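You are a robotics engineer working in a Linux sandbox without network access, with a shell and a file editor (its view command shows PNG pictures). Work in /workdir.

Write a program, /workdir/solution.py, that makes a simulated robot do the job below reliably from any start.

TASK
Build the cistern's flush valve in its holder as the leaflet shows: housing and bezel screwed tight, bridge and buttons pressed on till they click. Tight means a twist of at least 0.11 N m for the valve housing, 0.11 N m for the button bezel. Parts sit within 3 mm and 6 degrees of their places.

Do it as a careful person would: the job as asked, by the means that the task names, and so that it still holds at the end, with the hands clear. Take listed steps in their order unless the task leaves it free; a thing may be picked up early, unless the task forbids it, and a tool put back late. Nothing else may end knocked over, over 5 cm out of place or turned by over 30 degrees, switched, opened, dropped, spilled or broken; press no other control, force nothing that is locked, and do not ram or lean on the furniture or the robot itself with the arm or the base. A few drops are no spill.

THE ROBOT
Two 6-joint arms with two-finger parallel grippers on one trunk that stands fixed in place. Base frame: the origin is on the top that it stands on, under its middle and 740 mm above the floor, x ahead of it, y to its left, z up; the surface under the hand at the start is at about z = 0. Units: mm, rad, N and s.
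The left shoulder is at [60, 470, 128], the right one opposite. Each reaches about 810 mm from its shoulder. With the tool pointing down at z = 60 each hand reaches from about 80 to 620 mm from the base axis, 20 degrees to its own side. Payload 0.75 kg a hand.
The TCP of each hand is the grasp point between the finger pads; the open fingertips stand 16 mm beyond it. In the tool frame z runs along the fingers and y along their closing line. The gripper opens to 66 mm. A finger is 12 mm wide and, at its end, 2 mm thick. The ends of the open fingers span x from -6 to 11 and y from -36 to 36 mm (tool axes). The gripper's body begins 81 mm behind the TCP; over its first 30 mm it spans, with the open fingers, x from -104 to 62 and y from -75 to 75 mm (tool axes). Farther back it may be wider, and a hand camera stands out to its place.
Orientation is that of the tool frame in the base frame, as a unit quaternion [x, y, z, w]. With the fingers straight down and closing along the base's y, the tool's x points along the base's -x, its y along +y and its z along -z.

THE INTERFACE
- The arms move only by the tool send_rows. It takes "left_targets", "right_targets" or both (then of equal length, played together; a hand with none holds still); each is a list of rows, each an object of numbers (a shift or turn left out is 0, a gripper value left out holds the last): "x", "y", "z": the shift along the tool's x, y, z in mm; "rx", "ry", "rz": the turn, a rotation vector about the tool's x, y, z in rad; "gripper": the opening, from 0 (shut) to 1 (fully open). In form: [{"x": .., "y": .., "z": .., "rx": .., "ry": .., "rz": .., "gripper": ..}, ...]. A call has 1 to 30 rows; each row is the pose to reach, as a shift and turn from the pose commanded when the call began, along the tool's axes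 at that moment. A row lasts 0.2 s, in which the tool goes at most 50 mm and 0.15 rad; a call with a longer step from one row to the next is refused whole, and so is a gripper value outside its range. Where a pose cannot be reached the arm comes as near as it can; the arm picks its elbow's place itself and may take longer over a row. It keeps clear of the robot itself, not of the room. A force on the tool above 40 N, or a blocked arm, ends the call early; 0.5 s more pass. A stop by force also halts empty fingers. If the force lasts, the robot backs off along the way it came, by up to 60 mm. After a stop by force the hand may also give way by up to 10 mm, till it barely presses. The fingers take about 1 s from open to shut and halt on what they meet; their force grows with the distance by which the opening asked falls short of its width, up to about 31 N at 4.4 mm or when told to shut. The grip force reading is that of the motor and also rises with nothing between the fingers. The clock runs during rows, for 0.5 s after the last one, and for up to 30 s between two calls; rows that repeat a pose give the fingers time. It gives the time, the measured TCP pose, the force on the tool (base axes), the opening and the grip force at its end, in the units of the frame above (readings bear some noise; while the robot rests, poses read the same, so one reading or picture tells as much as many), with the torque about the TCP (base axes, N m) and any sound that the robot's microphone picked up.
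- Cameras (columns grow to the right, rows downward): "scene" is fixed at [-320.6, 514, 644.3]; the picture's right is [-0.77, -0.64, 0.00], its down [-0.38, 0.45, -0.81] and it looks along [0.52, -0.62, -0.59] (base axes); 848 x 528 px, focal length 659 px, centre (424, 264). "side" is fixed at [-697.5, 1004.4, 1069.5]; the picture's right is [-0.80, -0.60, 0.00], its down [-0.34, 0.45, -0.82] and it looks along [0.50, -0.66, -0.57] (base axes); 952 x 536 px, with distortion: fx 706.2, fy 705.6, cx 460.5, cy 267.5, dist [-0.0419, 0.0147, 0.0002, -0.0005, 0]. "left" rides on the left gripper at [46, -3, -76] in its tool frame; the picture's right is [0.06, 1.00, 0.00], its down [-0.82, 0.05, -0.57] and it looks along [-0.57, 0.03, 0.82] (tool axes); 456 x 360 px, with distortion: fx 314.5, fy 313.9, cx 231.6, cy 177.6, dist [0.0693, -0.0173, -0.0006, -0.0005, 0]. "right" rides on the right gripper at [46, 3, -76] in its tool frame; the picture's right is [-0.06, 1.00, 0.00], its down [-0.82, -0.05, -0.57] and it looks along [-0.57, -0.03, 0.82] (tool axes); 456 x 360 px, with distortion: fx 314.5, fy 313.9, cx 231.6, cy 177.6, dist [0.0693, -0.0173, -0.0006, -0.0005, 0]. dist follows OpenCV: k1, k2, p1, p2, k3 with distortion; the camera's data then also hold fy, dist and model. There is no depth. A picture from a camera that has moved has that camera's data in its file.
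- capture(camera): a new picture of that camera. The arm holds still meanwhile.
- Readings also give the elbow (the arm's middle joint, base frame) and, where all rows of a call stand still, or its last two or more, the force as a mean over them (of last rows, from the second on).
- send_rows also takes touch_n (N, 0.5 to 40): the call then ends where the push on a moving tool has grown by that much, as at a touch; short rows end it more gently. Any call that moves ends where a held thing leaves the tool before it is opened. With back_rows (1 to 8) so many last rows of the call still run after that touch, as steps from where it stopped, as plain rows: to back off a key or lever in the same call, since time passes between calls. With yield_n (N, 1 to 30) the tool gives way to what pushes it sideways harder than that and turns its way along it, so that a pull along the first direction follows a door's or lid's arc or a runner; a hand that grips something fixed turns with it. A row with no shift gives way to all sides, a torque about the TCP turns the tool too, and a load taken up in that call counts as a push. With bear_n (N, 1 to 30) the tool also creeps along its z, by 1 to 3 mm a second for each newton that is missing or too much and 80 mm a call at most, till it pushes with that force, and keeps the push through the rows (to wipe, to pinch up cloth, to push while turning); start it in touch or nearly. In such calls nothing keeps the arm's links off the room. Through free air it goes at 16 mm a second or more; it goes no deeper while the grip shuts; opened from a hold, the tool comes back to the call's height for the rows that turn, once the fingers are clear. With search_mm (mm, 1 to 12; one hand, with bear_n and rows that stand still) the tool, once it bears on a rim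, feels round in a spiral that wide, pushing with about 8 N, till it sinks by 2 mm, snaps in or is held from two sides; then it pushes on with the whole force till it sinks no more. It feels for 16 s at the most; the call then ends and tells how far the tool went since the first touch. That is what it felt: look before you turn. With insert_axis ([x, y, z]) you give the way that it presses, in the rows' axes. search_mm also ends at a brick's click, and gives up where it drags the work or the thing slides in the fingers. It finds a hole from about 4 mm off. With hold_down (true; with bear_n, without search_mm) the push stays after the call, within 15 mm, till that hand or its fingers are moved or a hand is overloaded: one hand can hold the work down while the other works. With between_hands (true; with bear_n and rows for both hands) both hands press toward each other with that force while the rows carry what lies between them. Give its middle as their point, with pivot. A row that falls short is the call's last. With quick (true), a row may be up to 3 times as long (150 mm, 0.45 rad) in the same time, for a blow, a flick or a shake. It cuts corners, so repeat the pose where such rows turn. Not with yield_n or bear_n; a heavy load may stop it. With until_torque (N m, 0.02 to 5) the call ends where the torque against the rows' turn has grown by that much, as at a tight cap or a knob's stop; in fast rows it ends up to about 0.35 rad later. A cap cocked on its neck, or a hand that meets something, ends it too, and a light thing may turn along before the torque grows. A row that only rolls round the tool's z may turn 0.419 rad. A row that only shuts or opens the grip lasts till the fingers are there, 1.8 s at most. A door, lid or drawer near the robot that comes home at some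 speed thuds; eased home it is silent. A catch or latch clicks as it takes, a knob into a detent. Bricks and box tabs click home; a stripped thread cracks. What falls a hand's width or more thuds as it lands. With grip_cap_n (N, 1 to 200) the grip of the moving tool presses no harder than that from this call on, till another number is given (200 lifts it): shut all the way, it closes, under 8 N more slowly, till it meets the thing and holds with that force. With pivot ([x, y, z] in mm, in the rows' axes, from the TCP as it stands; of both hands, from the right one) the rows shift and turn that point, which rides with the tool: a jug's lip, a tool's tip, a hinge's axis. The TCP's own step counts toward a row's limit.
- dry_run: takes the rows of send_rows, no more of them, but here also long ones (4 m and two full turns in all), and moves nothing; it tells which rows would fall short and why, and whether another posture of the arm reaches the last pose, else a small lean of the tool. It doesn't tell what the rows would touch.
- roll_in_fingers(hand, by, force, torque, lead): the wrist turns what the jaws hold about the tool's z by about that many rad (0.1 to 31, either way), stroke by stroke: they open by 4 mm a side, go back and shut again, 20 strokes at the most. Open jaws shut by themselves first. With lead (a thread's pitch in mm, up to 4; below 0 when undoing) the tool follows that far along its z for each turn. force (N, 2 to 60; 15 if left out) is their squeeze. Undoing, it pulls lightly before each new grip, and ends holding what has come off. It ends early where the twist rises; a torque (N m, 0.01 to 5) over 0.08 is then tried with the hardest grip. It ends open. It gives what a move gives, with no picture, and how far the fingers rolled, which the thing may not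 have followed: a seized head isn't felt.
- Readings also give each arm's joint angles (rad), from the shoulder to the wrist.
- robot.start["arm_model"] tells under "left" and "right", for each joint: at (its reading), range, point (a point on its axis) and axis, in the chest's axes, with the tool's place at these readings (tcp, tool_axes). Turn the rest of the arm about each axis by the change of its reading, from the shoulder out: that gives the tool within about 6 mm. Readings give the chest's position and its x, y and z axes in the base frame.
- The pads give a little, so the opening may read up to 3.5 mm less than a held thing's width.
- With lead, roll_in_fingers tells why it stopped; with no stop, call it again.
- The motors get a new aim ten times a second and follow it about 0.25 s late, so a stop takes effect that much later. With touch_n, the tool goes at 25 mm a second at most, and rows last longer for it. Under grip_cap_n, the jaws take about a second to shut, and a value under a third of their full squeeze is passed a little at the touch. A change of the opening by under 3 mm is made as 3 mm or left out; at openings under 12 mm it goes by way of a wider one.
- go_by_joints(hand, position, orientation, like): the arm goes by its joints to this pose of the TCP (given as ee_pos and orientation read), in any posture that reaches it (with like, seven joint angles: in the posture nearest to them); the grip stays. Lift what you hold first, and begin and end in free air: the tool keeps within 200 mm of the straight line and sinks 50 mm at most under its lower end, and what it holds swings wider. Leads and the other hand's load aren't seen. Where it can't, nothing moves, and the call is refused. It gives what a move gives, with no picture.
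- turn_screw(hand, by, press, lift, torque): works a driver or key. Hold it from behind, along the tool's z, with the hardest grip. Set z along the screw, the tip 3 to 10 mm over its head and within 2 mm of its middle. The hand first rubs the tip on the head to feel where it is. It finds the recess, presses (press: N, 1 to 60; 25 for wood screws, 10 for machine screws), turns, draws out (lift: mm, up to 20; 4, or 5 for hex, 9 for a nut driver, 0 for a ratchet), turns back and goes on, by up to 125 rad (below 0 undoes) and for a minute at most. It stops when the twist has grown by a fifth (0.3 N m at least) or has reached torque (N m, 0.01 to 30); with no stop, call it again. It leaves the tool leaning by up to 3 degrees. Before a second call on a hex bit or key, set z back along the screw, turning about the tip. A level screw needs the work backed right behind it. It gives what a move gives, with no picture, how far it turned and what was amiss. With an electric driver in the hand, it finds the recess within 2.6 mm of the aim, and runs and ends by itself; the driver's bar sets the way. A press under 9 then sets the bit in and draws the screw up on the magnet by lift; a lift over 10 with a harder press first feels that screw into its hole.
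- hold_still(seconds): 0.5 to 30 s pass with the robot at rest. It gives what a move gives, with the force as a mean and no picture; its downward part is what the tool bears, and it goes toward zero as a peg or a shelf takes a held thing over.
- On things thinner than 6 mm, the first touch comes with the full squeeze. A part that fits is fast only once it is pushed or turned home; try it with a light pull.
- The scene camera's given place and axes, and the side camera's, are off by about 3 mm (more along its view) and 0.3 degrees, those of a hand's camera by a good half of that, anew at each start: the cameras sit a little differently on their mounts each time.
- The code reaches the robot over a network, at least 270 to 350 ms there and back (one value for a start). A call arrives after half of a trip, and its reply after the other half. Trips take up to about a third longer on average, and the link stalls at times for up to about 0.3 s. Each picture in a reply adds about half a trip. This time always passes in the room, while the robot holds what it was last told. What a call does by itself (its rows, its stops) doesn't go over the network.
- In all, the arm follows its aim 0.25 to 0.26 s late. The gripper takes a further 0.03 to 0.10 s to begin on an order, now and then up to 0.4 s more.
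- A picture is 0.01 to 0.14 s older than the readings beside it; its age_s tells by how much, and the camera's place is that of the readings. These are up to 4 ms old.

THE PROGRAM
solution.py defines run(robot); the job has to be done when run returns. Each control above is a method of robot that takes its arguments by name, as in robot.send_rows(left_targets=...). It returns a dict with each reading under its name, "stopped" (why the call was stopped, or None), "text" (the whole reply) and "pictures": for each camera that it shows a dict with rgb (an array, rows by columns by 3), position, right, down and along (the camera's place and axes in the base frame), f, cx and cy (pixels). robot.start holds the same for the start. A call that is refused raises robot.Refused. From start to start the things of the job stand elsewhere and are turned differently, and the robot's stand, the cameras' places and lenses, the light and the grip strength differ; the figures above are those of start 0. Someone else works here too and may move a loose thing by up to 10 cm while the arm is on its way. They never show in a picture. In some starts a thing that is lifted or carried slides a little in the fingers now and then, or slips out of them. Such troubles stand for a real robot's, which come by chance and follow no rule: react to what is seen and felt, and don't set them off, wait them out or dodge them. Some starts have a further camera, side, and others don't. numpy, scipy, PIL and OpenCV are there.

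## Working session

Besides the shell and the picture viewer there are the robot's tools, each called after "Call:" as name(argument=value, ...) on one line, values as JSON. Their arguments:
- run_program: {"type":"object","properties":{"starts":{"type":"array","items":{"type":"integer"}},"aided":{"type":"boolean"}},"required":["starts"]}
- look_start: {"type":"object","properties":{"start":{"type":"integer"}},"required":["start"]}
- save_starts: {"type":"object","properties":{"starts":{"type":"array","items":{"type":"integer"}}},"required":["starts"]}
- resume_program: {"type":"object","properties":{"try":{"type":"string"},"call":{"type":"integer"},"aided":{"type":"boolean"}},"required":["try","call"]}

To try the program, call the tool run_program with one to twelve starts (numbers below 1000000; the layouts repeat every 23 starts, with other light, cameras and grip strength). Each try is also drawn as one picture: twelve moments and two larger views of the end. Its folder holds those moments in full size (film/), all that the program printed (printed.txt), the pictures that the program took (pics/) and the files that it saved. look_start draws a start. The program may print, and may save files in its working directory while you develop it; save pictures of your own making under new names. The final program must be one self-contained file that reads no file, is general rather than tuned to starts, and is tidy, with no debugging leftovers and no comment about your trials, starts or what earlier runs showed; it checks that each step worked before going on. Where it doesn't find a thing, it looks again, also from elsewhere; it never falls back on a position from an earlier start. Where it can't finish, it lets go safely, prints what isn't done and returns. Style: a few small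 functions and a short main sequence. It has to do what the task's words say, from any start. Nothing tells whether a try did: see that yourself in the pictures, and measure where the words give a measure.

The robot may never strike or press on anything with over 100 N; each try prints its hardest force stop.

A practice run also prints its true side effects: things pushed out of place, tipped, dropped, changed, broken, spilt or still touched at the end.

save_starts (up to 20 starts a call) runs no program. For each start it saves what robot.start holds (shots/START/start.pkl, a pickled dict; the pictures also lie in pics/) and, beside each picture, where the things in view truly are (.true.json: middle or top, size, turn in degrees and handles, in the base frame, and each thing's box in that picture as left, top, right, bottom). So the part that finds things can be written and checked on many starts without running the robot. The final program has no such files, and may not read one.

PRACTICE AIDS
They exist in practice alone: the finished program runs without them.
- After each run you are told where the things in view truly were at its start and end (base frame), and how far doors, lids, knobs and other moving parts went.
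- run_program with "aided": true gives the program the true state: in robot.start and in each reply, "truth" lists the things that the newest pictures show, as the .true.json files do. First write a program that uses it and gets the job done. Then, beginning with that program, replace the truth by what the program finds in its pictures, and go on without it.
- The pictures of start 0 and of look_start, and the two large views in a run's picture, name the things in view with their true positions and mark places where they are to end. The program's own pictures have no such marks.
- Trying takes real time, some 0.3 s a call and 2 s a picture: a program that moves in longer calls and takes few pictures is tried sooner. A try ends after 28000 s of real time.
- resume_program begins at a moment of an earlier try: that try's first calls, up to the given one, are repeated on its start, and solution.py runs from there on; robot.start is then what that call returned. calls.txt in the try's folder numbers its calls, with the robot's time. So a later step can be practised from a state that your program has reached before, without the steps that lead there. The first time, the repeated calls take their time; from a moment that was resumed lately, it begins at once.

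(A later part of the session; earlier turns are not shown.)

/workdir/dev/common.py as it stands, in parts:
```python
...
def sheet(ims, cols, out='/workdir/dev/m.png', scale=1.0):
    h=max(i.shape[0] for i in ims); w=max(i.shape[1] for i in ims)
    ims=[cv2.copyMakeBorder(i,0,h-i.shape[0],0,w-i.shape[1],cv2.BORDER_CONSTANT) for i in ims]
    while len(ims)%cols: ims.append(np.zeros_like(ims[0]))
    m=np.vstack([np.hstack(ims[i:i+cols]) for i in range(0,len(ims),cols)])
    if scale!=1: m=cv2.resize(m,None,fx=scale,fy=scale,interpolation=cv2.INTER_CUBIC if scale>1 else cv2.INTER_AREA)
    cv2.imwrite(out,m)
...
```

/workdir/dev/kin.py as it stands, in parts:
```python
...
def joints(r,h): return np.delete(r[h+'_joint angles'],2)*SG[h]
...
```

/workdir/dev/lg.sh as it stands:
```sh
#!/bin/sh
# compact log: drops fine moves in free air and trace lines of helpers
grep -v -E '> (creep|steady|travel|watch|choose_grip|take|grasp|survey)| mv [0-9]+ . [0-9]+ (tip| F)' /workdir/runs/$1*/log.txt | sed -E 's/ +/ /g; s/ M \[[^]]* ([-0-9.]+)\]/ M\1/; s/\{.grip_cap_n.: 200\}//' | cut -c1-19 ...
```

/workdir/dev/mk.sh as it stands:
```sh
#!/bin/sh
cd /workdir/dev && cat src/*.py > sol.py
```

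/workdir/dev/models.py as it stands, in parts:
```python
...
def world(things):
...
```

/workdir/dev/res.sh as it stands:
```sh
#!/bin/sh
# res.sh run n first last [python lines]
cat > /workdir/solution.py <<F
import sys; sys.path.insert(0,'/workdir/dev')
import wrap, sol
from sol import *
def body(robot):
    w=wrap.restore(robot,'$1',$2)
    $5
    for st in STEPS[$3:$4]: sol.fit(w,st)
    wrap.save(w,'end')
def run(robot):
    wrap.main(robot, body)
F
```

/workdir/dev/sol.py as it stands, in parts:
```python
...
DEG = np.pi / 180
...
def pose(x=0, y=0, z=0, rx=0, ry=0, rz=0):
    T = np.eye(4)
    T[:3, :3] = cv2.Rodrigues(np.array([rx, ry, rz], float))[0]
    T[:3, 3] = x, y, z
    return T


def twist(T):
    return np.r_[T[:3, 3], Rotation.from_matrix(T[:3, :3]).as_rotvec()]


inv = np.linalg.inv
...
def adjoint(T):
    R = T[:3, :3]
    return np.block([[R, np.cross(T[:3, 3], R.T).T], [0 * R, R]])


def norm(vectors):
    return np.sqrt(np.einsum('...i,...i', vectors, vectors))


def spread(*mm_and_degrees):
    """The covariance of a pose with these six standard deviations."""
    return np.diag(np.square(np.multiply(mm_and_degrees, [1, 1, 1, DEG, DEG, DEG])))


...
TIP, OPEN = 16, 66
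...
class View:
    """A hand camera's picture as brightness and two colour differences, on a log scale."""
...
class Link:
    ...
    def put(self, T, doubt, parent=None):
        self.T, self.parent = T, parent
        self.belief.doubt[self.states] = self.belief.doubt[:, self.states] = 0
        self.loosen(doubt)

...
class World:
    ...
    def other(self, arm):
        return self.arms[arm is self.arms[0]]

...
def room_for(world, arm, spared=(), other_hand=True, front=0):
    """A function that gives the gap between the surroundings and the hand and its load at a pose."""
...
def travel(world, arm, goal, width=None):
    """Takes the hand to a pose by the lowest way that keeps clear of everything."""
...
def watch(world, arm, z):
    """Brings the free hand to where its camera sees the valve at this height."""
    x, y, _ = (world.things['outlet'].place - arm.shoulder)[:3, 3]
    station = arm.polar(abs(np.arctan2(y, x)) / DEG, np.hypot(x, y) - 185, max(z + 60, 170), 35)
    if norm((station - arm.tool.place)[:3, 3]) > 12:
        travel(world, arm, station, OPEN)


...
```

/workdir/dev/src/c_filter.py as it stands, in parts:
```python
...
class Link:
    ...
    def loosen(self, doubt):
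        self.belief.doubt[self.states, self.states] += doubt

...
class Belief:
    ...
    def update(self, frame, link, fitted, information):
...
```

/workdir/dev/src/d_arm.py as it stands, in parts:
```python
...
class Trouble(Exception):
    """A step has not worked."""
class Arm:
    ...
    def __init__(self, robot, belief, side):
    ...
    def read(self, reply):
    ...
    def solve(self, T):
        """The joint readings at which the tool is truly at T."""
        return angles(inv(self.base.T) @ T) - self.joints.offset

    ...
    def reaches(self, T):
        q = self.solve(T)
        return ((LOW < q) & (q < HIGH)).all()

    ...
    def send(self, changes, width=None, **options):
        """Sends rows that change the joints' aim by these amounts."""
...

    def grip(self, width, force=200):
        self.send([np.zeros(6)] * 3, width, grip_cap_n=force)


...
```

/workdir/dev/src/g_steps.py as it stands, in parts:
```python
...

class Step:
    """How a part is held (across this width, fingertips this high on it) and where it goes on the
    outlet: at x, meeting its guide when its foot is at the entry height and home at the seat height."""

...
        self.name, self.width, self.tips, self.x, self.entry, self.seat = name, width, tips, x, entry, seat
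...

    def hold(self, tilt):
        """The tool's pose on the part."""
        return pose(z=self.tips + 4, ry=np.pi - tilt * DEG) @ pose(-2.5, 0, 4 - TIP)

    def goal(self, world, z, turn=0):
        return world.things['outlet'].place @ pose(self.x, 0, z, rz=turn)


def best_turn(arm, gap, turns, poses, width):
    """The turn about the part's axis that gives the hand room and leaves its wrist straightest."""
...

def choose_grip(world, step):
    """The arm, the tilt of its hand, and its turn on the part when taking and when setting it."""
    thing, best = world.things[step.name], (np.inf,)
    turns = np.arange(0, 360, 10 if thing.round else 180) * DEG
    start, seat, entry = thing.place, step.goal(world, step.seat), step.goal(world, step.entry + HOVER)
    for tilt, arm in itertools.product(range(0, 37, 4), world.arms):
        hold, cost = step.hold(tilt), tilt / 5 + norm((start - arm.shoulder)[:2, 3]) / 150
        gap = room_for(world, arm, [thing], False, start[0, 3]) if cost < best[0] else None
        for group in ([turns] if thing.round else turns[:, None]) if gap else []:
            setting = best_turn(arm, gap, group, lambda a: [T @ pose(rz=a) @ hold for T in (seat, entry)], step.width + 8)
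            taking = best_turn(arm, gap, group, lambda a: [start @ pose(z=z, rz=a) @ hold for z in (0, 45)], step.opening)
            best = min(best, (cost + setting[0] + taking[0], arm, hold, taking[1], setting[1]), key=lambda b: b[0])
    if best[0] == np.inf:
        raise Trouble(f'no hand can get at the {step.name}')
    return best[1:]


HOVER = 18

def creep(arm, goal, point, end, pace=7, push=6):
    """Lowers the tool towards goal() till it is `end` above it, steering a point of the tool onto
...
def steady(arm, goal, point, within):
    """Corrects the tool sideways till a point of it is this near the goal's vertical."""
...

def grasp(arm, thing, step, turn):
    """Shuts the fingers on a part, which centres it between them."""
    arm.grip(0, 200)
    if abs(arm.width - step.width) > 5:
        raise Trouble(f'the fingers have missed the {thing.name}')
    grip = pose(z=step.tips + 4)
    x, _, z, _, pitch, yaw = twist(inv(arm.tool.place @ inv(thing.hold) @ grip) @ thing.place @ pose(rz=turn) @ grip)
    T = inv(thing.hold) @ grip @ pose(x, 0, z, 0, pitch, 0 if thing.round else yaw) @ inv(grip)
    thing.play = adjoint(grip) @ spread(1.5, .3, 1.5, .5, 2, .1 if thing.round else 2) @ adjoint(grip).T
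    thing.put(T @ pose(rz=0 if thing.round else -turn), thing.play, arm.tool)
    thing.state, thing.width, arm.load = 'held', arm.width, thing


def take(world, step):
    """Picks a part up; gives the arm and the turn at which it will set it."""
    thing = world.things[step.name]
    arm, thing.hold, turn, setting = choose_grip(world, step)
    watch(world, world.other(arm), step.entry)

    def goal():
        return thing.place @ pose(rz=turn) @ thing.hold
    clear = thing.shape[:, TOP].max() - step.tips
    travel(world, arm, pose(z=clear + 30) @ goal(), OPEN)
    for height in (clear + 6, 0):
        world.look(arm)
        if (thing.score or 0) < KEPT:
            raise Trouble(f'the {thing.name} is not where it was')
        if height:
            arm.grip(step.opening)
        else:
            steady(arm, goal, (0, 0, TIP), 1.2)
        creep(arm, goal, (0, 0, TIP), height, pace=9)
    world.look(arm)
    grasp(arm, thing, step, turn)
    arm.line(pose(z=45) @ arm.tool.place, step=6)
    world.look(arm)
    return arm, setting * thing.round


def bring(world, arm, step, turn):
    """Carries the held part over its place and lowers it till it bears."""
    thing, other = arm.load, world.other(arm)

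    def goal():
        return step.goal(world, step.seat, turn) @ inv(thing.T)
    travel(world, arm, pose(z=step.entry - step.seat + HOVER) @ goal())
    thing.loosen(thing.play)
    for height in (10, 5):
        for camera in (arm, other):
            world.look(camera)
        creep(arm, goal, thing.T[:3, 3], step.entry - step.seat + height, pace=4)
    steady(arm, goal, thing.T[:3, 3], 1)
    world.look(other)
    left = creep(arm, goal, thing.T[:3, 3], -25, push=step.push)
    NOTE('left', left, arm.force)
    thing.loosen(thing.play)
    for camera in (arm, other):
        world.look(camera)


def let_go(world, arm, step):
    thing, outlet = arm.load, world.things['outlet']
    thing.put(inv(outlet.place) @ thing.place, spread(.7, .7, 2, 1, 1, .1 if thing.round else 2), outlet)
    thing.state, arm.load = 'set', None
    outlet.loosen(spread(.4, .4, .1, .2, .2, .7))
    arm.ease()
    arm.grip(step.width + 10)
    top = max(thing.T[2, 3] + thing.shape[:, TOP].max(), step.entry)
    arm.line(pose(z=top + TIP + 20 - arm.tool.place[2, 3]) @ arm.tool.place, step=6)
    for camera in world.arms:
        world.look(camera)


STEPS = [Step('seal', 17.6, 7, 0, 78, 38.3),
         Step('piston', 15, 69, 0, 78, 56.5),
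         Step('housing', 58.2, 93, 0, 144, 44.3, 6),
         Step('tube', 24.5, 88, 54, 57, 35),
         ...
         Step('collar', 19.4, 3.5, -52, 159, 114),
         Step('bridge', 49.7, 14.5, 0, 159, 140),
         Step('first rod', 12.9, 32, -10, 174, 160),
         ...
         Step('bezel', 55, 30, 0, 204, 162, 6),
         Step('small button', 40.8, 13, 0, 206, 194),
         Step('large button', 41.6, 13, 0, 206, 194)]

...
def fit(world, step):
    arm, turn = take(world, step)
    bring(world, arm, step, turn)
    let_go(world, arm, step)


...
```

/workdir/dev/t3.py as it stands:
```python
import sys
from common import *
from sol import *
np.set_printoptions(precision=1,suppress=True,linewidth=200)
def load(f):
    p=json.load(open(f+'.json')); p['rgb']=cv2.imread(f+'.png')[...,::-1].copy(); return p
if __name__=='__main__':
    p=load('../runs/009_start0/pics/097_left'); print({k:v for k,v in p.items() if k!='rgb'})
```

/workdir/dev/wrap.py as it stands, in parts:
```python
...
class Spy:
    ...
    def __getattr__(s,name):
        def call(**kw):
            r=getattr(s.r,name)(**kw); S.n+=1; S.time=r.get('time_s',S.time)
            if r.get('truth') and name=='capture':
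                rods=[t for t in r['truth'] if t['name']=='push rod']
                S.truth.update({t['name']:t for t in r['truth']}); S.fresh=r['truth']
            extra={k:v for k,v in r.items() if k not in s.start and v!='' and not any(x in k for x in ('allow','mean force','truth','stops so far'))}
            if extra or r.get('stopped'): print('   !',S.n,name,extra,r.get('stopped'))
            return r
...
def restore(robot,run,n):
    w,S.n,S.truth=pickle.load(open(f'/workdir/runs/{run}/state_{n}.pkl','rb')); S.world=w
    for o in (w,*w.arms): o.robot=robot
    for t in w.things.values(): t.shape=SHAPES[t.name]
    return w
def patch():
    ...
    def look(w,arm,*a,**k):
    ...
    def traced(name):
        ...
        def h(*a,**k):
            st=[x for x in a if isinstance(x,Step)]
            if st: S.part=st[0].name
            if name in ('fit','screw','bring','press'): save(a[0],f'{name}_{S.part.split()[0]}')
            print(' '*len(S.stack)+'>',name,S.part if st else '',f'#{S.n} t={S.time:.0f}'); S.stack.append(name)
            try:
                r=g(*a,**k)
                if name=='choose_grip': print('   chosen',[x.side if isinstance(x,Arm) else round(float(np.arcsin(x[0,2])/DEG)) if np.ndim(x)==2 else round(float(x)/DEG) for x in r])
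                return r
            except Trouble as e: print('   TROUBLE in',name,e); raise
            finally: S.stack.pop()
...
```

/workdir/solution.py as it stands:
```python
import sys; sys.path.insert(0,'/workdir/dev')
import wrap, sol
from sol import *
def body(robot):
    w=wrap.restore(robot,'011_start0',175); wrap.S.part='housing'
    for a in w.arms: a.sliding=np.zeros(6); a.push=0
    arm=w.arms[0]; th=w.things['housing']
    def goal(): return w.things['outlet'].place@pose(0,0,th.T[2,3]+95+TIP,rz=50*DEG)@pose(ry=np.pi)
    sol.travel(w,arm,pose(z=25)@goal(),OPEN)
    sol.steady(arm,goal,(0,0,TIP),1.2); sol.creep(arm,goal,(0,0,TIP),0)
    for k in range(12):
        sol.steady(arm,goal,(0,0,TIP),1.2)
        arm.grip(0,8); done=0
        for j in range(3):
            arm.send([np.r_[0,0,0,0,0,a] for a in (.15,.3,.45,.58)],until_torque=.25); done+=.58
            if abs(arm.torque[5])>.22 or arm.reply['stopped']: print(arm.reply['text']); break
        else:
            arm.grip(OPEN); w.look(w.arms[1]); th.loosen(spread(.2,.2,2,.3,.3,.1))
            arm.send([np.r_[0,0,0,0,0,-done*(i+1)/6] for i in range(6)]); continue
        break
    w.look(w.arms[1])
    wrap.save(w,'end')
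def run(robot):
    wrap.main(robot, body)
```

```bash
cd /workdir/dev; python3 - <<'E'
p='src/g_steps.py'; s=open(p).read()
s=s.replace("STEPS = [Step('seal'",'''STROKE, THREAD, TIGHT = 100 * DEG, 6, .18


def screw(world, arm, step):
    """Screws a part down stroke by stroke. The grip is so light that it slips before the thread strips."""
    thing, outlet = world.things[step.name], world.things['outlet']

    def grip_at(turn, z):
        return step.goal(world, z + step.tips + TIP, turn + STROKE / 2) @ pose(ry=np.pi)
    if not any(arm.reaches(grip_at(turn, step.seat + 25)) for turn in (0, np.pi)):
        arm = world.other(arm)
    turn = min(0, np.pi, key=lambda turn: abs(arm.solve(grip_at(turn, step.seat))[5] + STROKE / 2))
    watch(world, world.other(arm), step.seat + step.tips)
    travel(world, arm, grip_at(turn, step.seat + 25), step.opening)
    twists, force = [], 8
    for _ in range(14):
        steady(arm, lambda: grip_at(turn, thing.T[2, 3]), (0, 0, TIP), 1.2)
        creep(arm, lambda: grip_at(turn, thing.T[2, 3]), (0, 0, TIP), 1)
        arm.grip(0, force)
        rolled = arm.joints.read[5]
        for _ in range(3):
            twists.append(arm.roll(STROKE / 3))
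            tight = min(twists[-2:]) > TIGHT + np.clip(np.median(twists[:6]), .03, .1)
            if tight:
                break
        arm.grip(step.width + 10)
        thing.loosen(spread(.2, .2, 2, .3, .3, .1))
        outlet.loosen(spread(.4, .4, .1, .1, .1, 3))
        world.look(world.other(arm))
        if tight:
            return withdraw(world, arm, step)
        arm.roll(rolled - arm.joints.read[5])
        force *= 1.4 if min(twists[-2:]) > .12 and force < 20 else 1
    raise Trouble(f'the {thing.name} does not get tight')


STEPS = [Step('seal\'''')
s=s.replace("""    arm.grip(step.width + 10)
    top = max(thing.T""","""    arm.grip(step.width + 10)
    withdraw(world, arm, step)


def withdraw(world, arm, step):
    thing = world.things[step.name]
    top = max(thing.T""")
s=s.replace("def __init__(self, name, width, tips, x, entry, seat, push=28):","def __init__(self, name, width, tips, x, entry, seat, joint='push', middle=0, turns=range(0, 360, 10)):")
s=s.replace("self.push, self.opening = push, min(OPEN, width + 18)","self.joint, self.middle, self.turns, self.opening = joint, middle, np.array(turns) * DEG, min(OPEN, width + 18)")
s=s.replace("push=step.push","push=6 if step.joint == 'screw' else 28")
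s=s.replace("44.3, 6)","44.3, 'screw')").replace("162, 6)","162, 'screw')")
s=s.replace("""    let_go(world, arm, step)


def run""","""    let_go(world, arm, step)
    if step.joint == 'screw':
        screw(world, arm, step)


def run""")
# hold includes the turn
s=s.replace('''    def hold(self, tilt):
        """The tool's pose on the part."""
        return pose(z=self.tips + 4, ry=np.pi - tilt * DEG) @ pose(-2.5, 0, 4 - TIP)''','''    def hold(self, turn, tilt):
        """The tool's pose on the part."""
        return pose(self.middle, 0, self.tips + 4, rz=turn) @ pose(ry=np.pi - tilt * DEG) @ inv(PADS)''')
s=s.replace("class Step:","PADS = pose(2.5, 0, TIP - 4)\n\n\nclass Step:")
old=s[s.index("def choose_grip("):s.index("HOVER = 18")]
new='''def choose_grip(world, step):
    """The arm, and the tool's pose on the part when taking and when setting it."""
    thing, best = world.things[step.name], (np.inf,)
    start, seat, entry = thing.place, step.goal(world, step.seat), step.goal(world, step.entry + HOVER)
    for tilt, arm in itertools.product(range(0, 37, 4), world.arms):
        cost = tilt / 5 + norm((start - arm.shoulder)[:2, 3]) / 150
        gap = room_for(world, arm, [thing], False, start[0, 3]) if cost < best[0] else None
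        for group in ([step.turns] if thing.round else step.turns[:, None]) if gap else []:
            setting = best_turn(arm, gap, group, lambda a: [T @ step.hold(a, tilt) for T in (seat, entry)], step.width + 8)
            taking = best_turn(arm, gap, group, lambda a: [pose(z=z) @ start @ step.hold(a, tilt) for z in (0, 45)], step.opening)
            if cost + setting[0] + taking[0] < best[0]:
                best = cost + setting[0] + taking[0], arm, step.hold(taking[1], tilt), step.hold(setting[1], tilt)
    if best[0] == np.inf:
        raise Trouble(f'no hand can get at the {step.name}')
    return best[1:]


'''
s=s.replace(old,new)
old=s[s.index("def grasp("):s.index("    clear = thing.shape")]
new='''def grasp(arm, thing, step, taking):
    """Shuts the fingers on a part, which centres it between them."""
    arm.grip(0, 200)
    if abs(arm.width - step.width) > 5:
        raise Trouble(f'the fingers have missed the {thing.name}')
    x, _, z, _, pitch, yaw = twist(inv(arm.tool.place @ PADS) @ thing.place @ taking @ PADS)
    lever = adjoint(thing.hold @ PADS)
    thing.play = lever @ spread(1.5, .3, 1.5, .5, 2, .1 if thing.round else 2) @ lever.T
    thing.put(PADS @ pose(x, 0, z, 0, pitch, 0 if thing.round else yaw) @ inv(thing.hold @ PADS), thing.play, arm.tool)
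    thing.state, thing.width, arm.load = 'held', arm.width, thing


def take(world, step):
    """Picks a part up; gives the arm that holds it."""
    thing = world.things[step.name]
    arm, taking, thing.hold = choose_grip(world, step)
    watch(world, world.other(arm), step.entry)

    def goal():
        return thing.place @ taking
'''
s=s.replace(old,new)
s=s.replace("grasp(arm, thing, step, turn)","grasp(arm, thing, step, taking)").replace("return arm, setting * thing.round","return arm")
s=s.replace("def bring(world, arm, step, turn):","def bring(world, arm, step):").replace("step.goal(world, step.seat, turn) @ inv","step.goal(world, step.seat) @ inv")
s=s.replace("arm, turn = take(world, step)\n    bring(world, arm, step, turn)","arm = take(world, step)\n    bring(world, arm, step)")
s=s.replace("Step('small button', 40.8, 13, 0, 206, 194)","Step('small button', 17.3, 14, 0, 206, 194, 'click', -12, (90, 270))").replace("Step('large button', 41.6, 13, 0, 206, 194)","Step('large button', 41.6, 14, 0, 206, 194, 'click', 2, (0, 180))").replace("159, 140)","159, 140, 'click')")
open(p,'w').write(s)
p='wrap.py'; s=open(p).read()
s=s.replace("round(float(np.arcsin(x[0,2])/DEG)) if np.ndim(x)==2 else round(float(x)/DEG)","(round(float(np.arccos(min(1,-x[2,2]))/DEG)),round(float(np.arctan2(-x[0,1],x[1,1])/DEG)))")
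s=s.replace("    for t in w.things.values(): t.shape","    for a in w.arms: a.sliding=np.zeros(6); a.push=0\n    for t in w.things.values(): t.shape")
s=s.replace("            if extra or r.get('stopped')","            if name!='capture': extra.update({'txt':l for l in r['text'].split('\\n') if not l.startswith(('left','right','time_s','chest'))})\n            if extra or r.get('stopped')")
open(p,'w').write(s)
p='src/d_arm.py'; s=open(p).read()
s=s.replace("    def grip(self,",'''    def roll(self, angle):
        """Rolls the wrist; gives the twist that it then exerts."""
        self.send(np.linspace(0, [0, 0, 0, 0, 0, angle], 4 + int(abs(angle) / .3))[1:])
        return self.torque[5]

    def grip(self,''')
open(p,'w').write(s)
E
sh mk.sh; sh res.sh 011_start0 175 3 7 "sol.screw(w,w.arms[0],STEPS[2])"
```

```text
(no output)
```

Call:
resume_program(try="011_start0", call=175, aided=true)

```text
start 0: the program ran to its end; ended at 710 s after 253 calls; force stops 0; side effects: none; picture: runs/013_start0/film.png
truly, at the start (base frame, mm): rubber seal middle [89.0, 183.0, 9.0], turned -86.0 degrees; valve piston middle [-16.0, 140.0, 44.0], turned -103.0 degrees; overflow tube middle [170.0, -242.0, 63.0], turned -90.0 degrees; float middle [198.0, 109.0, 18.0], turned -89.0 degrees; stop collar middle [167.0, 282.0, 7.0], turned -62.0 degrees; push rod middle [170.0, -152.0, 30.0], turned -90.0 degrees; push rod middle [170.0, -192.0, 30.0], turned -90.0 degrees; valve housing middle [76.0, 263.0, 55.0], turned -92.0 degrees; valve bridge middle [71.0, -193.0, 17.0], turned -82.0 degrees; button bezel middle [244.0, -350.0, 22.0], turned -86.0 degrees; large flush button middle [-43.0, -236.0, 11.0], turned -56.0 degrees; small flush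 button middle [162.0, -386.0, 11.0], turned -129.0 degrees; leaflet middle [452.0, 127.0, 133.0], turned -74.0 degrees; valve outlet middle [130.0, -6.0, 81.0], turned -90.0 degrees
truly, at the end (base frame, mm): rubber seal middle [130.0, -1.0, 47.0], turned -29.0 degrees; valve piston middle [130.0, -1.0, 100.0], turned -43.0 degrees; overflow tube middle [128.0, -55.0, 93.0], turned -62.0 degrees; float middle [133.0, 51.0, 96.0], turned -101.0 degrees; stop collar middle [132.0, 51.0, 121.0], turned -84.0 degrees; push rod middle [170.0, -152.0, 30.0], turned -90.0 degrees; push rod middle [170.0, -192.0, 30.0], turned -90.0 degrees; valve housing middle [130.0, -1.0, 93.0], turned -85.0 degrees; valve bridge middle [130.0, -5.0, 158.0], turned -92.0 degrees; button bezel middle [244.0, -350.0, 22.0], turned -86.0 degrees; large flush button middle [-43.0, -236.0, 11.0], turned -56.0 degrees; small flush button middle [162.0, -386.0, 11.0], turned -129.0 degrees; valve outlet middle [130.0, -6.0, 81.0], turned -93.0 degrees; leaflet middle [452.0, 127.0, 133.0], turned -74.0 degrees
```

```bash
cd /workdir; grep -E 'mv 2(2[5-9]|3[0-9]|4[0-5]) ' runs/013_start0/log.txt | sed -E 's/ +/ /g; s/ M \[[^]]* ([-0-9.]+)\]/ M\1/; s/F \[[^]]*\]//' | tail -12; sh dev/lg.sh 013 | sed -n '/fit tube/,$p' | sed -E 's/ w [0-9.]+ $//'
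```

```text
 mv 233 l 8 tip[-1.2 -0.5 95.7]  M0.02 w 66.1 
 mv 234 l 3 tip[-1.0 -0.4 95.4]  M-0.04 w 66.1 
 mv 235 l 3 tip[-1.7 -1.1 90.1]  M-0.03 w 66.1 
 mv 236 l 3 tip[-2.0 -2.1 90.1]  M0.01 w 57.0 {'grip_cap_n': 8}
 mv 237 l 4 tip[-3.1 -0.8 90.1]  M0.04 w 57.0 
 mv 238 l 4 tip[-3.3 0.7 89.9]  M0.02 w 57.0 
 mv 239 l 4 tip[-1.9 1.9 89.6]  M0.07 w 57.0 
 mv 240 l 3 tip[-1.8 1.4 89.6]  M0.01 w 65.7 {'grip_cap_n': 200}
 mv 242 l 8 tip[-2.5 -2.3 90.4]  M-0.02 w 65.7 
 mv 243 l 3 tip[-2.6 -2.8 90.4]  M-0.05 w 56.6 {'grip_cap_n': 8}
 mv 244 l 4 tip[-3.3 -1.0 90.5]  M0.22 w 56.6 
 mv 245 l 4 tip[-3.7 3.6 90.8]  M0.20 w 54.7 
> fit tube #257 t=448
 chosen ['right', (0, 60), (0, 180)]
 look 260 r tube loose 0.58/1.0/1 [238.7 53.6 7.6 -0.1 -0.0 93.1] true[239 51] z[8 118] tilt 0 yaw 3 
 look 265 r tube loose 0.57/1.0/1 [238.7 53.5 7.7 -0.1 -0.0 93.1] true[239 51] z[8 118] tilt 0 yaw 3 
 look 269 r tube loose 0.49/1.0/1 [238.7 53.5 7.7 -0.1 -0.0 93.1] true[239 51] z[8 118] tilt 0 yaw 3 
 mv 271 r 10 part[238.0 55.5 53.2 -0.3 -0.2 -26.9] F [0.7 1.5 -6.7] M-0.01
 look 272 r tube held 0.52/0.8/2 [237.8 54.1 54.5 0.2 0.4 -27.0] grip[-0.0 -1.2 1.3 -0.7 0.0] true[238 52] z[54 164] tilt 1 yaw 3 
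 > bring tube #272 t=473
 mv 273 r 11 part[53.0 0.6 71.9 -0.1 -0.3 -0.2] F [-1.9 -11.1 -3.3] M0.01
 look 274 r tube held 0.60/0.7/0 [52.9 0.8 72.5 -0.1 -0.4 -0.3] grip[0.0 -1.1 1.6 -0.7 0.0] true[53 -1] z[72 182] tilt 0 yaw 30 
 look 275 l tube held 0.73/0.3/0 [52.9 0.8 72.4 -0.1 -0.4 -0.3] grip[-0.0 -1.1 1.5 -0.7 0.1] true[53 -1] z[72 182] tilt 0 yaw 30 | low pisto:0.30 
 mv 276 r 3 part[55.0 -1.2 67.3 -0.4 0.1 0.1] F [0.6 7.6 2.5] M-0.04
 look 277 r tube held 0.58/0.7/0 [54.9 -0.9 67.4 -0.4 0.1 0.1] grip[0.0 -1.1 1.5 -0.7 0.0] true[55 -1] z[67 177] tilt 0 yaw 30 
 look 278 l tube held 0.70/0.3/0 [54.9 -0.9 67.3 -0.4 0.1 0.1] grip[-0.0 -1.0 1.4 -0.7 0.0] true[55 -1] z[67 177] tilt 0 yaw 30 | low pisto:0.31 
 mv 279 r 3 part[54.2 -0.4 62.4 -0.1 0.1 0.1] F [1.4 10.0 2.5] M-0.02
 look 280 l tube held 0.55/0.3/1 [54.2 -0.4 62.1 -0.1 0.1 0.1] grip[-0.0 -1.0 1.3 -0.7 0.0] true[54 -1] z[61 172] tilt 0 yaw 30 | low pisto:0.31 
 mv 281 r 3 part[54.6 0.7 55.5 -0.0 -0.2 0.1] F [-0.6 1.1 1.4] M0.02
 mv 282 r 3 part[54.0 0.4 49.5 0.1 -0.2 -0.3] F [-0.4 0.5 3.5] M0.00
 mv 283 r 3 part[54.8 -0.8 42.7 -0.1 0.4 0.0] F [0.1 0.7 4.2] M0.02
 mv 284 r 3 part[53.7 0.4 38.1 0.1 -0.3 0.3] F [0.4 6.6 12.8] M0.02
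 mv 285 r 3 part[49.9 -0.2 38.1 1.1 0.0 0.0] F [0.4 3.4 18.8] M0.03
 mv 286 r 3 part[47.9 -0.4 38.0 1.7 0.0 0.1] F [0.1 5.3 25.4] M-0.04
 mv 287 r 3 part[52.9 0.4 37.0 0.7 -0.1 -0.3] F [-0.1 -2.1 24.8] M-0.01
 mv 288 r 3 part[53.4 0.6 34.8 0.5 -0.1 -0.3] F [-0.4 -5.1 27.1] M-0.10
 mv 289 r 3 part[55.3 0.3 30.6 -0.4 0.0 -0.2] F [-1.9 -9.4 22.9] M-0.03
 mv 290 r 3 part[50.8 -0.1 29.7 0.5 -0.0 0.2] F [-0.1 -2.1 28.5] M0.00
 mv 291 r 3 part[51.9 0.5 26.3 0.4 -0.1 0.2] F [-0.3 -4.7 25.6] M0.01
 mv 292 r 3 part[53.5 0.1 24.3 0.1 0.1 -0.2] F [-0.2 -2.4 27.8] M-0.07
 mv 293 r 3 part[54.8 0.0 21.2 -0.1 0.0 -0.6] F [0.3 -3.4 27.3] M-0.08
 mv 294 r 3 part[54.6 -0.1 18.1 -0.2 0.1 -0.1] F [0.3 -3.7 28.6] M-0.09
 mv 295 r 3 part[54.3 0.4 14.7 -0.0 -0.1 -0.0] F [-0.2 -4.1 27.7] M-0.08
 mv 296 r 3 part[55.0 -0.1 12.4 -0.1 0.0 -0.1] F [-0.3 -6.1 26.4] M-0.07
 mv 297 r 3 part[55.1 0.2 8.9 -0.4 -0.1 -0.1] F [-1.0 -6.7 26.5] M-0.02
 NOTE left [-26.11] [-1.00 -6.70 26.50]
 look 298 r tube held - [55.4 0.2 9.0 -0.4 -0.1 -0.1] grip[-0.0 -1.0 1.3 -0.7 0.0] true[55 1] z[36 148] tilt 3 yaw 31 
 look 299 l tube held - [55.4 0.2 9.0 -0.4 -0.1 -0.1] grip[-0.1 -1.0 1.3 -0.7 0.0] true[54 1] z[36 148] tilt 3 yaw 31 | low outle:0.25 pisto:0.15 housi:0.16 
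 > let_go tube #299 t=509
 look 304 l tube set - [55.4 0.2 9.0 -0.4 -0.1 -0.1] true[54 1] z[38 148] tilt 0 yaw 31 | low pisto:0.33 
 look 305 r tube set 0.32/0.7/2 [55.4 0.2 9.0 -0.4 -0.1 -0.1] true[54 1] z[38 148] tilt 0 yaw 31 
> fit float #305 t=518
 chosen ['left', (8, -80), (8, 0)]
 look 308 l float loose 0.70/1.0/1 [-112.7 62.3 -0.1 0.1 -0.2 92.6] true[-113 62] z[0 36] tilt 0 yaw 4 
 look 313 l float loose 0.72/1.0/2 [-112.7 62.3 -0.1 0.0 -0.2 92.6] true[-113 62] z[0 36] tilt 0 yaw 4 
 look 317 l float loose 0.71/1.0/1 [-112.6 62.3 -0.0 -0.1 -0.2 92.6] true[-113 62] z[0 36] tilt 0 yaw 4 
 mv 319 l 10 part[-112.8 63.4 45.5 -0.4 -0.6 12.5] F [1.3 -2.1 -6.5] M0.05
 look 320 l float held 0.74/0.6/0 [-112.5 63.4 45.4 -1.1 -0.7 12.4] grip[3.1 0.0 2.7 0.0 -1.3] true[-113 63] z[46 82] tilt 0 yaw 5 
 > bring float #320 t=544
 mv 321 l 14 part[-51.8 1.9 178.0 0.1 0.1 0.3] F [-2.3 11.2 -5.6] M-0.04
 look 322 l float held 0.64/0.6/0 [-51.2 2.2 178.2 -0.0 0.0 0.2] grip[3.0 0.1 2.8 0.1 -1.3] true[-52 2] z[178 215] tilt 1 yaw -8 
 look 323 r float held 0.52/0.7/0 [-51.2 2.2 178.3 -0.0 -0.0 0.2] grip[3.0 0.1 2.9 0.1 -1.3] true[-52 2] z[178 215] tilt 1 yaw -8 | low tube:0.34 
 mv 324 l 3 part[-52.5 0.4 171.9 0.4 0.2 -0.0] F [1.6 -6.7 4.2] M0.02
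 mv 325 l 3 part[-52.0 -1.2 169.0 0.4 -0.2 0.0] F [2.1 -11.2 4.5] M-0.01
 look 326 l float held 0.64/0.6/1 [-52.1 -1.0 168.6 0.5 -0.2 -0.1] grip[3.0 0.1 2.8 0.1 -1.2] true[-52 -2] z[168 205] tilt 1 yaw -8 
 look 327 r float held 0.47/0.7/0 [-52.1 -1.1 168.7 0.5 -0.2 -0.1] grip[2.9 0.1 2.8 0.1 -1.2] true[-52 -2] z[168 205] tilt 1 yaw -8 | low tube:0.34 
 mv 328 l 3 part[-51.9 -1.6 165.0 -0.1 -0.2 -0.1] F [1.4 -13.4 3.3] M0.00
 mv 329 l 3 part[-51.6 -0.9 163.9 -0.2 0.0 0.1] F [0.3 -2.2 -1.9] M0.01
 mv 330 l 3 part[-52.5 0.2 163.7 0.0 0.1 -0.5] F [-1.8 7.0 -5.5] M0.02
 look 331 r float held 0.48/0.7/0 [-52.5 0.1 163.7 0.0 0.1 -0.5] grip[2.9 0.1 2.8 0.1 -1.2] true[-52 -0] z[164 200] tilt 1 yaw -8 | low tube:0.34 
 mv 332 l 3 part[-52.9 0.4 154.5 -0.1 -0.1 -0.1] F [0.4 -1.1 4.5] M0.03
 mv 333 l 3 part[-52.1 0.6 148.1 0.1 -0.1 0.1] F [0.2 -0.1 4.3] M0.02
 mv 334 l 3 part[-52.4 -0.6 141.2 0.4 0.1 0.2] F [0.3 -0.2 4.4] M-0.02
 mv 335 l 3 part[-51.7 -0.0 133.7 0.0 0.1 -0.2] F [0.0 -0.8 5.0] M-0.01
 mv 336 l 3 part[-51.6 0.4 126.9 0.0 0.1 -0.2] F [0.0 -0.8 4.7] M-0.02
 mv 337 l 3 part[-52.1 0.7 119.0 0.1 0.0 -0.1] F [0.3 -0.6 3.9] M-0.03
 mv 338 l 3 part[-52.5 0.1 109.1 -0.0 -0.2 -0.1] F [1.4 -4.6 2.3] M0.00
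 mv 339 l 3 part[-52.1 0.2 102.6 0.4 -0.1 -0.0] F [0.6 0.5 5.5] M-0.03
 mv 340 l 3 part[-51.5 0.3 94.7 0.1 0.0 -0.0] F [0.2 -1.7 4.1] M0.00
 mv 341 l 3 part[-52.0 0.1 87.3 0.1 -0.0 0.1] F [0.1 -2.0 4.3] M-0.02
 mv 342 l 3 part[-51.8 -0.1 80.2 -0.0 -0.0 -0.2] F [0.5 -0.8 4.3] M-0.03
 mv 343 l 3 part[-50.5 0.2 77.8 -0.5 0.1 -0.3] F [0.7 -0.8 13.5] M-0.04
 mv 344 l 3 part[-50.2 0.3 77.7 -1.1 -0.2 -0.3] F [-1.3 1.8 21.3] M0.05
 NOTE left [-0.34] [-1.30 1.80 21.30]
 look 345 l float held - [-50.3 0.2 77.8 -1.0 -0.1 -0.2] grip[2.9 0.1 2.8 0.1 -1.2] true[-51 1] z[78 114] tilt 0 yaw -9 
 look 346 r float held - [-50.3 0.2 77.8 -1.0 -0.1 -0.3] grip[2.9 0.1 2.8 0.1 -1.2] true[-51 1] z[78 114] tilt 0 yaw -9 | low tube:0.35 
 > let_go float #346 t=579
 look 351 l float set 0.70/0.8/1 [-51.0 0.1 78.5 -1.3 -0.3 -0.3] true[-51 1] z[78 114] tilt 0 yaw -9 
 look 352 r float set - [-51.0 0.0 78.5 -1.3 -0.3 -0.3] true[-51 1] z[78 114] tilt 0 yaw -9 | low tube:0.33 
> fit collar #352 t=590
 chosen ['left', (0, -60), (0, 10)]
 look 354 l collar loose 0.47/1.0/0 [-283.6 24.2 -0.6 -0.2 -0.0 92.2] true[-285 27] z[0 14] tilt 0 yaw 30 
 look 359 l collar loose 0.38/1.0/0 [-283.6 24.2 -0.6 -0.2 -0.0 92.2] true[-285 27] z[0 14] tilt 0 yaw 30 
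 look 362 l collar loose 0.29/1.0/0 [-283.6 24.2 -0.6 -0.2 -0.0 92.2] true[-285 27] z[0 14] tilt 0 yaw 30 
 mv 364 l 10 part[-282.5 26.0 46.5 -0.6 -0.6 22.4] F [-0.2 -0.6 -7.1] M0.04
 look 365 l collar held 0.30/0.6/1 [-282.6 26.2 46.4 -0.5 -0.5 22.3] grip[0.5 0.1 1.0 0.0 -0.1] true[-284 29] z[47 62] tilt 1 yaw 30 
 > bring collar #365 t=613
 mv 366 l 15 part[-50.8 0.8 174.4 0.4 0.2 0.5] F [-2.3 12.2 -3.8] M-0.01
 look 367 l collar held - [-50.7 0.8 174.3 0.3 0.3 0.5] grip[0.5 0.1 1.0 0.0 -0.1] true[-51 1] z[174 188] tilt 1 yaw 8 
 look 368 r collar held 0.46/0.6/0 [-50.8 0.7 174.8 -0.2 0.2 0.5] grip[0.3 0.0 1.5 0.1 -0.6] true[-51 1] z[174 188] tilt 1 yaw 8 | low tube:0.35 
 mv 369 l 3 part[-52.6 1.4 169.5 0.3 -0.2 0.1] F [1.8 -7.4 3.5] M0.04
 look 370 l collar held - [-52.5 1.2 169.5 0.2 -0.3 0.1] grip[0.3 0.0 1.4 0.1 -0.6] true[-53 2] z[169 183] tilt 1 yaw 8 | low bezel:0.33 
 look 371 r collar held 0.41/0.6/0 [-52.5 1.2 169.6 -0.0 -0.3 0.1] grip[0.3 0.0 1.4 0.2 -0.9] true[-53 2] z[169 183] tilt 1 yaw 8 | low tube:0.34 
 mv 372 l 3 part[-53.1 0.6 164.4 0.1 -0.3 -0.2] F [0.8 -3.4 4.9] M0.01
 mv 373 l 3 part[-51.8 -0.8 163.9 -0.0 0.2 -0.2] F [-2.0 12.2 -5.2] M-0.02
 look 374 r collar held 0.43/0.6/0 [-51.8 -0.9 163.9 -0.0 0.2 -0.2] grip[0.2 -0.0 1.4 0.2 -0.9] true[-52 -0] z[163 177] tilt 1 yaw 8 | low tube:0.34 
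 mv 375 l 3 part[-53.1 0.4 155.7 0.1 -0.0 0.1] F [0.2 -3.0 4.5] M-0.01
 mv 376 l 3 part[-52.3 1.1 149.2 0.0 -0.1 0.0] F [0.6 -0.8 5.0] M0.06
 mv 377 l 3 part[-52.5 -0.0 142.5 0.2 0.2 0.0] F [0.2 -1.5 5.2] M-0.05
 mv 378 l 3 part[-52.6 -0.2 134.9 0.1 0.1 0.0] F [0.0 -1.7 3.8] M0.01
 mv 379 l 3 part[-51.6 0.4 128.2 0.1 0.1 0.0] F [0.3 -1.2 4.5] M-0.03
 mv 380 l 3 part[-51.9 0.5 119.4 -0.2 -0.1 -0.1] F [1.9 -2.2 2.7] M0.01
 mv 381 l 3 part[-51.5 0.2 114.7 0.1 -0.2 -0.1] F [1.5 -1.9 10.4] M0.00
 mv 382 l 3 part[-51.3 0.2 114.4 -0.7 -0.1 -0.1] F [-0.2 -1.7 19.4] M0.03
 NOTE left [0.45] [-0.20 -1.70 19.40]
 look 383 l collar held - [-51.3 -0.1 114.3 -0.7 -0.1 0.0] grip[0.3 -0.0 1.4 0.2 -0.9] true[-51 0] z[114 128] tilt 0 yaw 9 
 look 384 r collar held - [-51.3 -0.1 114.3 -0.7 -0.1 0.1] grip[0.3 -0.0 1.4 0.2 -0.9] true[-51 0] z[114 128] tilt 0 yaw 9 | low tube:0.36 
 > let_go collar #384 t=639
 look 389 l collar set 0.46/0.5/0 [-51.3 0.0 114.6 -0.6 -0.0 0.1] true[-51 0] z[114 128] tilt 0 yaw 9 
 look 390 r collar set - [-51.3 0.0 114.7 -0.6 -0.0 0.1] true[-51 0] z[114 128] tilt 0 yaw 9 | low tube:0.35 
> fit bridge #390 t=649
 chosen ['right', (0, 170), (0, 170)]
 look 393 r bridge loose 0.66/0.7/1 [190.8 -51.2 0.6 -0.2 0.1 10.7] true[194 -49] z[0 34] tilt 0 yaw 11 
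 look 398 r bridge loose 0.63/0.8/1 [190.8 -51.2 0.6 -0.1 0.1 10.7] true[194 -49] z[0 34] tilt 0 yaw 11 
 look 402 r bridge loose 0.58/0.8/1 [190.7 -51.2 0.6 -0.1 0.1 10.7] true[194 -49] z[0 34] tilt 0 yaw 11 
 mv 404 r 10 part[188.9 -49.8 47.4 0.4 -0.2 10.8] F [-0.2 1.3 -8.0] M0.03
 look 405 r bridge held 0.57/0.7/1 [189.1 -49.9 47.6 0.5 0.2 11.5] grip[-0.6 -0.0 1.1 -0.3 0.3] true[193 -48] z[46 82] tilt 1 yaw 11 
 > bring bridge #405 t=675
 mv 406 r 16 part[0.1 0.4 173.1 -0.7 -0.2 0.2] F [-2.1 -15.1 -5.1] M0.03
 look 407 r bridge held 0.57/0.7/0 [-0.2 0.4 173.0 -0.6 -0.1 0.2] grip[-0.6 -0.0 1.1 -0.3 0.4] true[4 1] z[173 208] tilt 1 yaw 0 
 look 408 l bridge held 0.55/0.9/1 [-0.1 0.3 173.5 -0.6 -0.2 0.1] grip[-0.6 -0.0 1.2 -0.3 0.3] true[4 1] z[173 208] tilt 1 yaw 0 
 mv 409 r 3 part[1.5 0.1 168.9 -0.3 -0.1 -0.4] F [1.9 19.2 4.1] M-0.01
 look 410 r bridge held 0.57/0.7/0 [1.3 0.0 168.3 -0.3 -0.2 -0.3] grip[-0.6 -0.0 1.2 -0.3 0.3] true[6 -0] z[168 203] tilt 0 yaw 0 
 look 411 l bridge held 0.54/0.9/1 [1.2 0.2 168.5 -0.3 -0.2 -0.4] grip[-0.6 -0.0 1.2 -0.3 0.3] true[6 -0] z[168 203] tilt 0 yaw 0 
 mv 412 r 3 part[0.8 0.4 166.3 -0.3 -0.1 -0.2] F [3.0 16.7 3.5] M-0.06
 mv 413 r 3 part[0.2 -1.4 163.0 -0.1 0.4 0.4] F [2.7 16.2 3.6] M0.01
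 mv 414 r 3 part[0.7 0.4 161.1 -0.2 -0.0 0.0] F [2.9 13.2 1.9] M0.03
 look 415 l bridge held 0.59/0.8/1 [0.7 0.4 161.3 -0.2 -0.0 -0.0] grip[-0.6 -0.0 1.2 -0.4 0.3] true[5 1] z[161 196] tilt 0 yaw 0 
 mv 416 r 3 part[-0.3 0.6 155.8 0.0 -0.1 -0.1] F [2.7 15.5 4.2] M-0.03
 mv 417 r 3 part[0.3 0.3 147.8 -0.2 -0.0 0.0] F [2.2 17.1 3.0] M0.00
 mv 418 r 3 part[0.0 -0.6 141.4 0.1 0.2 -0.2] F [2.9 18.3 3.8] M-0.01
 mv 419 r 3 part[-0.5 -0.5 141.3 0.8 0.1 0.1] F [1.2 11.5 10.3] M-0.04
 mv 420 r 3 part[-0.6 -0.4 141.2 1.2 -0.1 0.0] F [1.3 9.8 14.8] M-0.02
 NOTE left [1.24] [1.30 9.80 14.80]
 look 421 r bridge held 0.57/0.7/1 [-0.6 -0.2 141.3 -0.0 0.1 0.3] grip[-0.3 -0.1 1.1 -0.5 -1.0] true[5 -0] z[141 175] tilt 0 yaw 0 
 look 422 l bridge held 0.57/0.8/1 [-0.6 -0.0 141.5 0.0 0.1 0.3] grip[-0.2 -0.0 1.1 -0.5 -1.0] true[5 -0] z[141 175] tilt 0 yaw 0 
 > let_go bridge #422 t=699
 look 427 l bridge set 0.53/1.0/1 [-0.8 0.1 141.7 0.3 0.3 0.7] true[5 -0] z[141 175] tilt 0 yaw 1 
 look 428 r bridge set 0.63/0.7/1 [-0.4 0.2 141.6 0.2 0.2 0.8] true[5 -0] z[141 175] tilt 0 yaw 1 
real time 535 cpu 40
```

```bash
cd /workdir/dev; cat > ov.py <<'E'
import sys
from common import *
run=glob.glob(f'/workdir/runs/{sys.argv[1]}*')[0]; ims=[cv2.imread(f'{run}/ov/{int(n):04d}.jpg') for n in sys.argv[2:]]
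sheet(ims,min(len(ims),2 if len(ims)<5 else 3),scale=1 if len(ims)<3 else .8 if len(ims)<5 else .6)
E
python3 ov.py 013 362 269 427 428; grep '!' ../runs/013_start0/log.txt | head
```

```text
 look 248 r housing set 0.60/0.7/1 [0.7 -0.1 38.8 -0.6 -0.1 9.9] true[-0 0] z[38 148] tilt 0 yaw 8 | low outle:0.60/4! pisto:0.22 
```

View /workdir/dev/m.png

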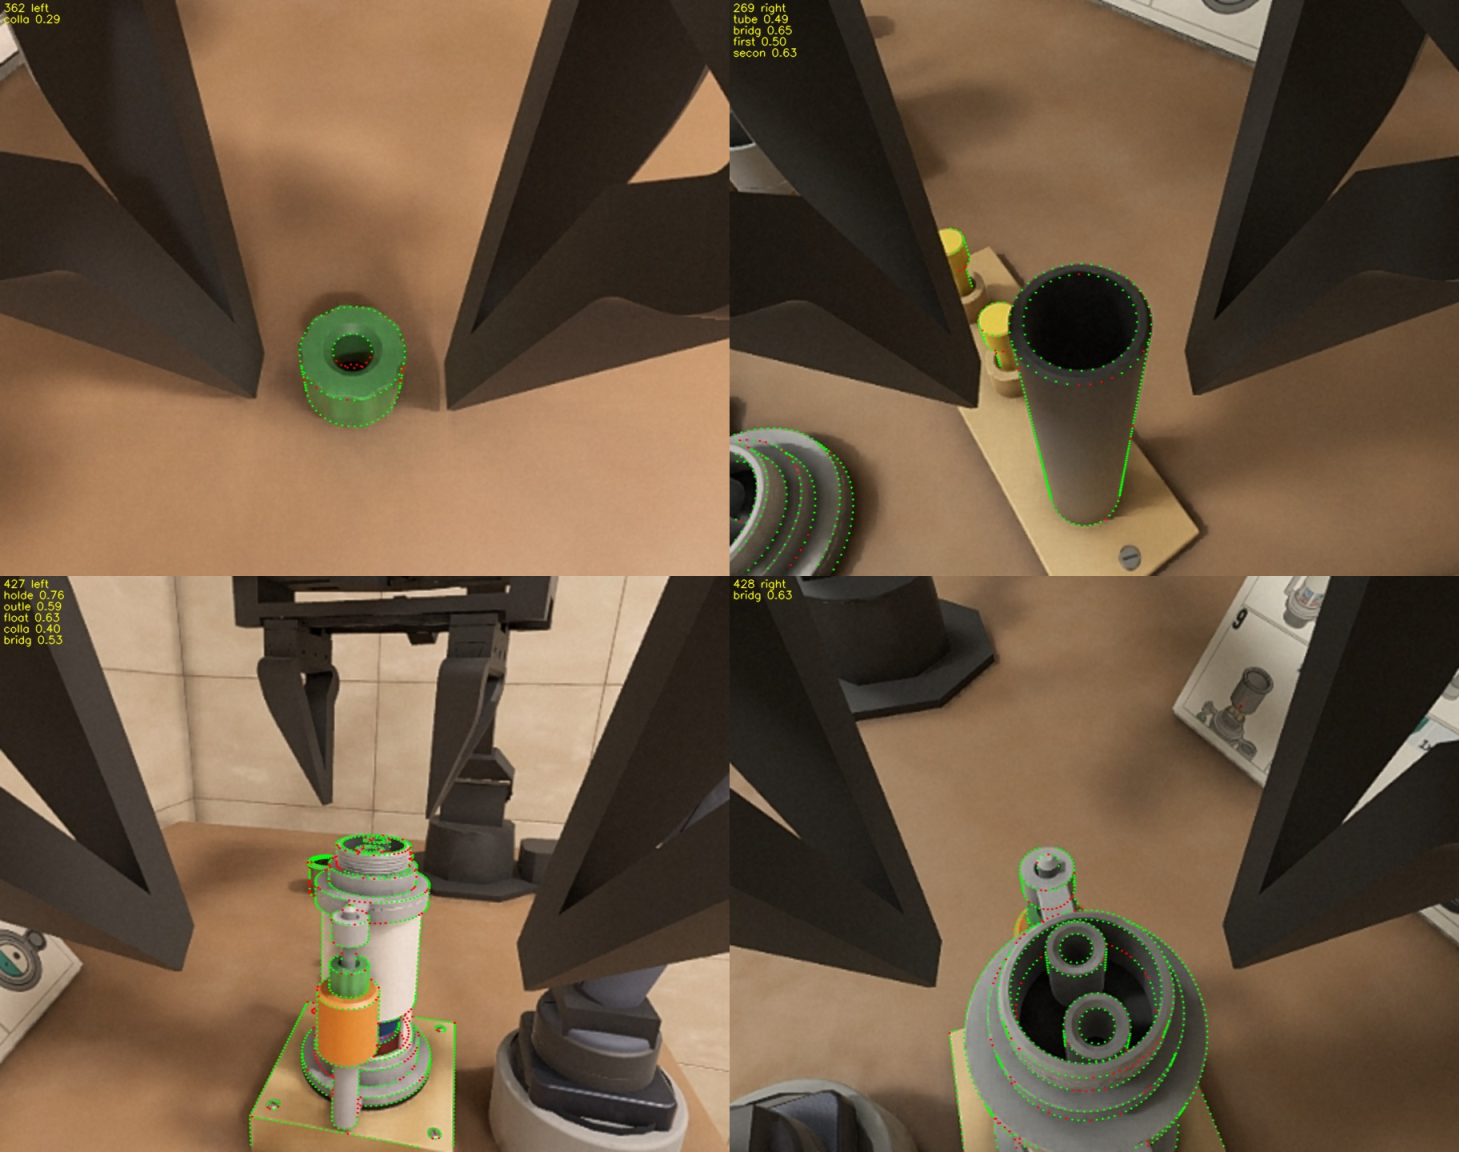

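```bash
cd /workdir/dev; cat > t5.py <<'E'
import sys
from t3 import *
def pic(run,n):
    run=glob.glob(f'/workdir/runs/{run}*')[0]
    ns=sorted(int(os.path.basename(f)[:4]) for f in glob.glob(run+'/ov/*.jpg'))
    fs=sorted([f for f in glob.glob(run+'/pics/*.png')],key=lambda f:int(os.path.basename(f).split('_')[0]))
    return load(fs[len(fs)-len(ns)+ns.index(n)][:-4])
if __name__=='__main__':
  v=View(pic('013',362))
  u,w=455-int(352/1.6),359-int(385/1.6)
  print(v.hue[w,u-40:u+40:3].round()); print((v.chroma[w,u-40:u+40:3]*100).round()); print(v.lens['rgb'][w,u-40:u+40:10])
  print(v.hue[w-35:w+55:3,u+15].round()); print((100*v.chroma[w-35:w+55:3,u+15]).round())
E
python3 t5.py
```

```text
[ 58.  59.  60.  72.  91. 119. 138. 142. 143. 144. 144. 145. 144. 145. 145. 144. 144. 145. 144. 143. 137. 121. 106.  79.  60.  57.  57.]
[45. 45. 44. 43. 43. 43. 45. 48. 50. 50. 50. 49. 50. 51. 51. 51. 51. 50. 49. 50. 47. 45. 45. 42. 46. 44. 45.]
[[ 97  73  51]
 [ 98  89  55]
 [ 79 125  69]
 [ 78 126  69]
 [ 77 128  70]
 [ 78 128  70]
 [ 84 128  70]
 [ 96  78  51]]
[ 59.  59.  58.  60.  79.  96. 101. 104. 108. 119. 139. 144. 144. 145. 145. 143. 141. 140. 139. 140. 144. 145. 145. 143. 143. 142. 133.  82.  60.  59.]
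[45. 45. 44. 43. 41. 43. 45. 46. 45. 45. 47. 50. 49. 49. 49. 48. 52. 51. 49. 48. 51. 51. 49. 48. 49. 49. 44. 44. 54. 55.]
```

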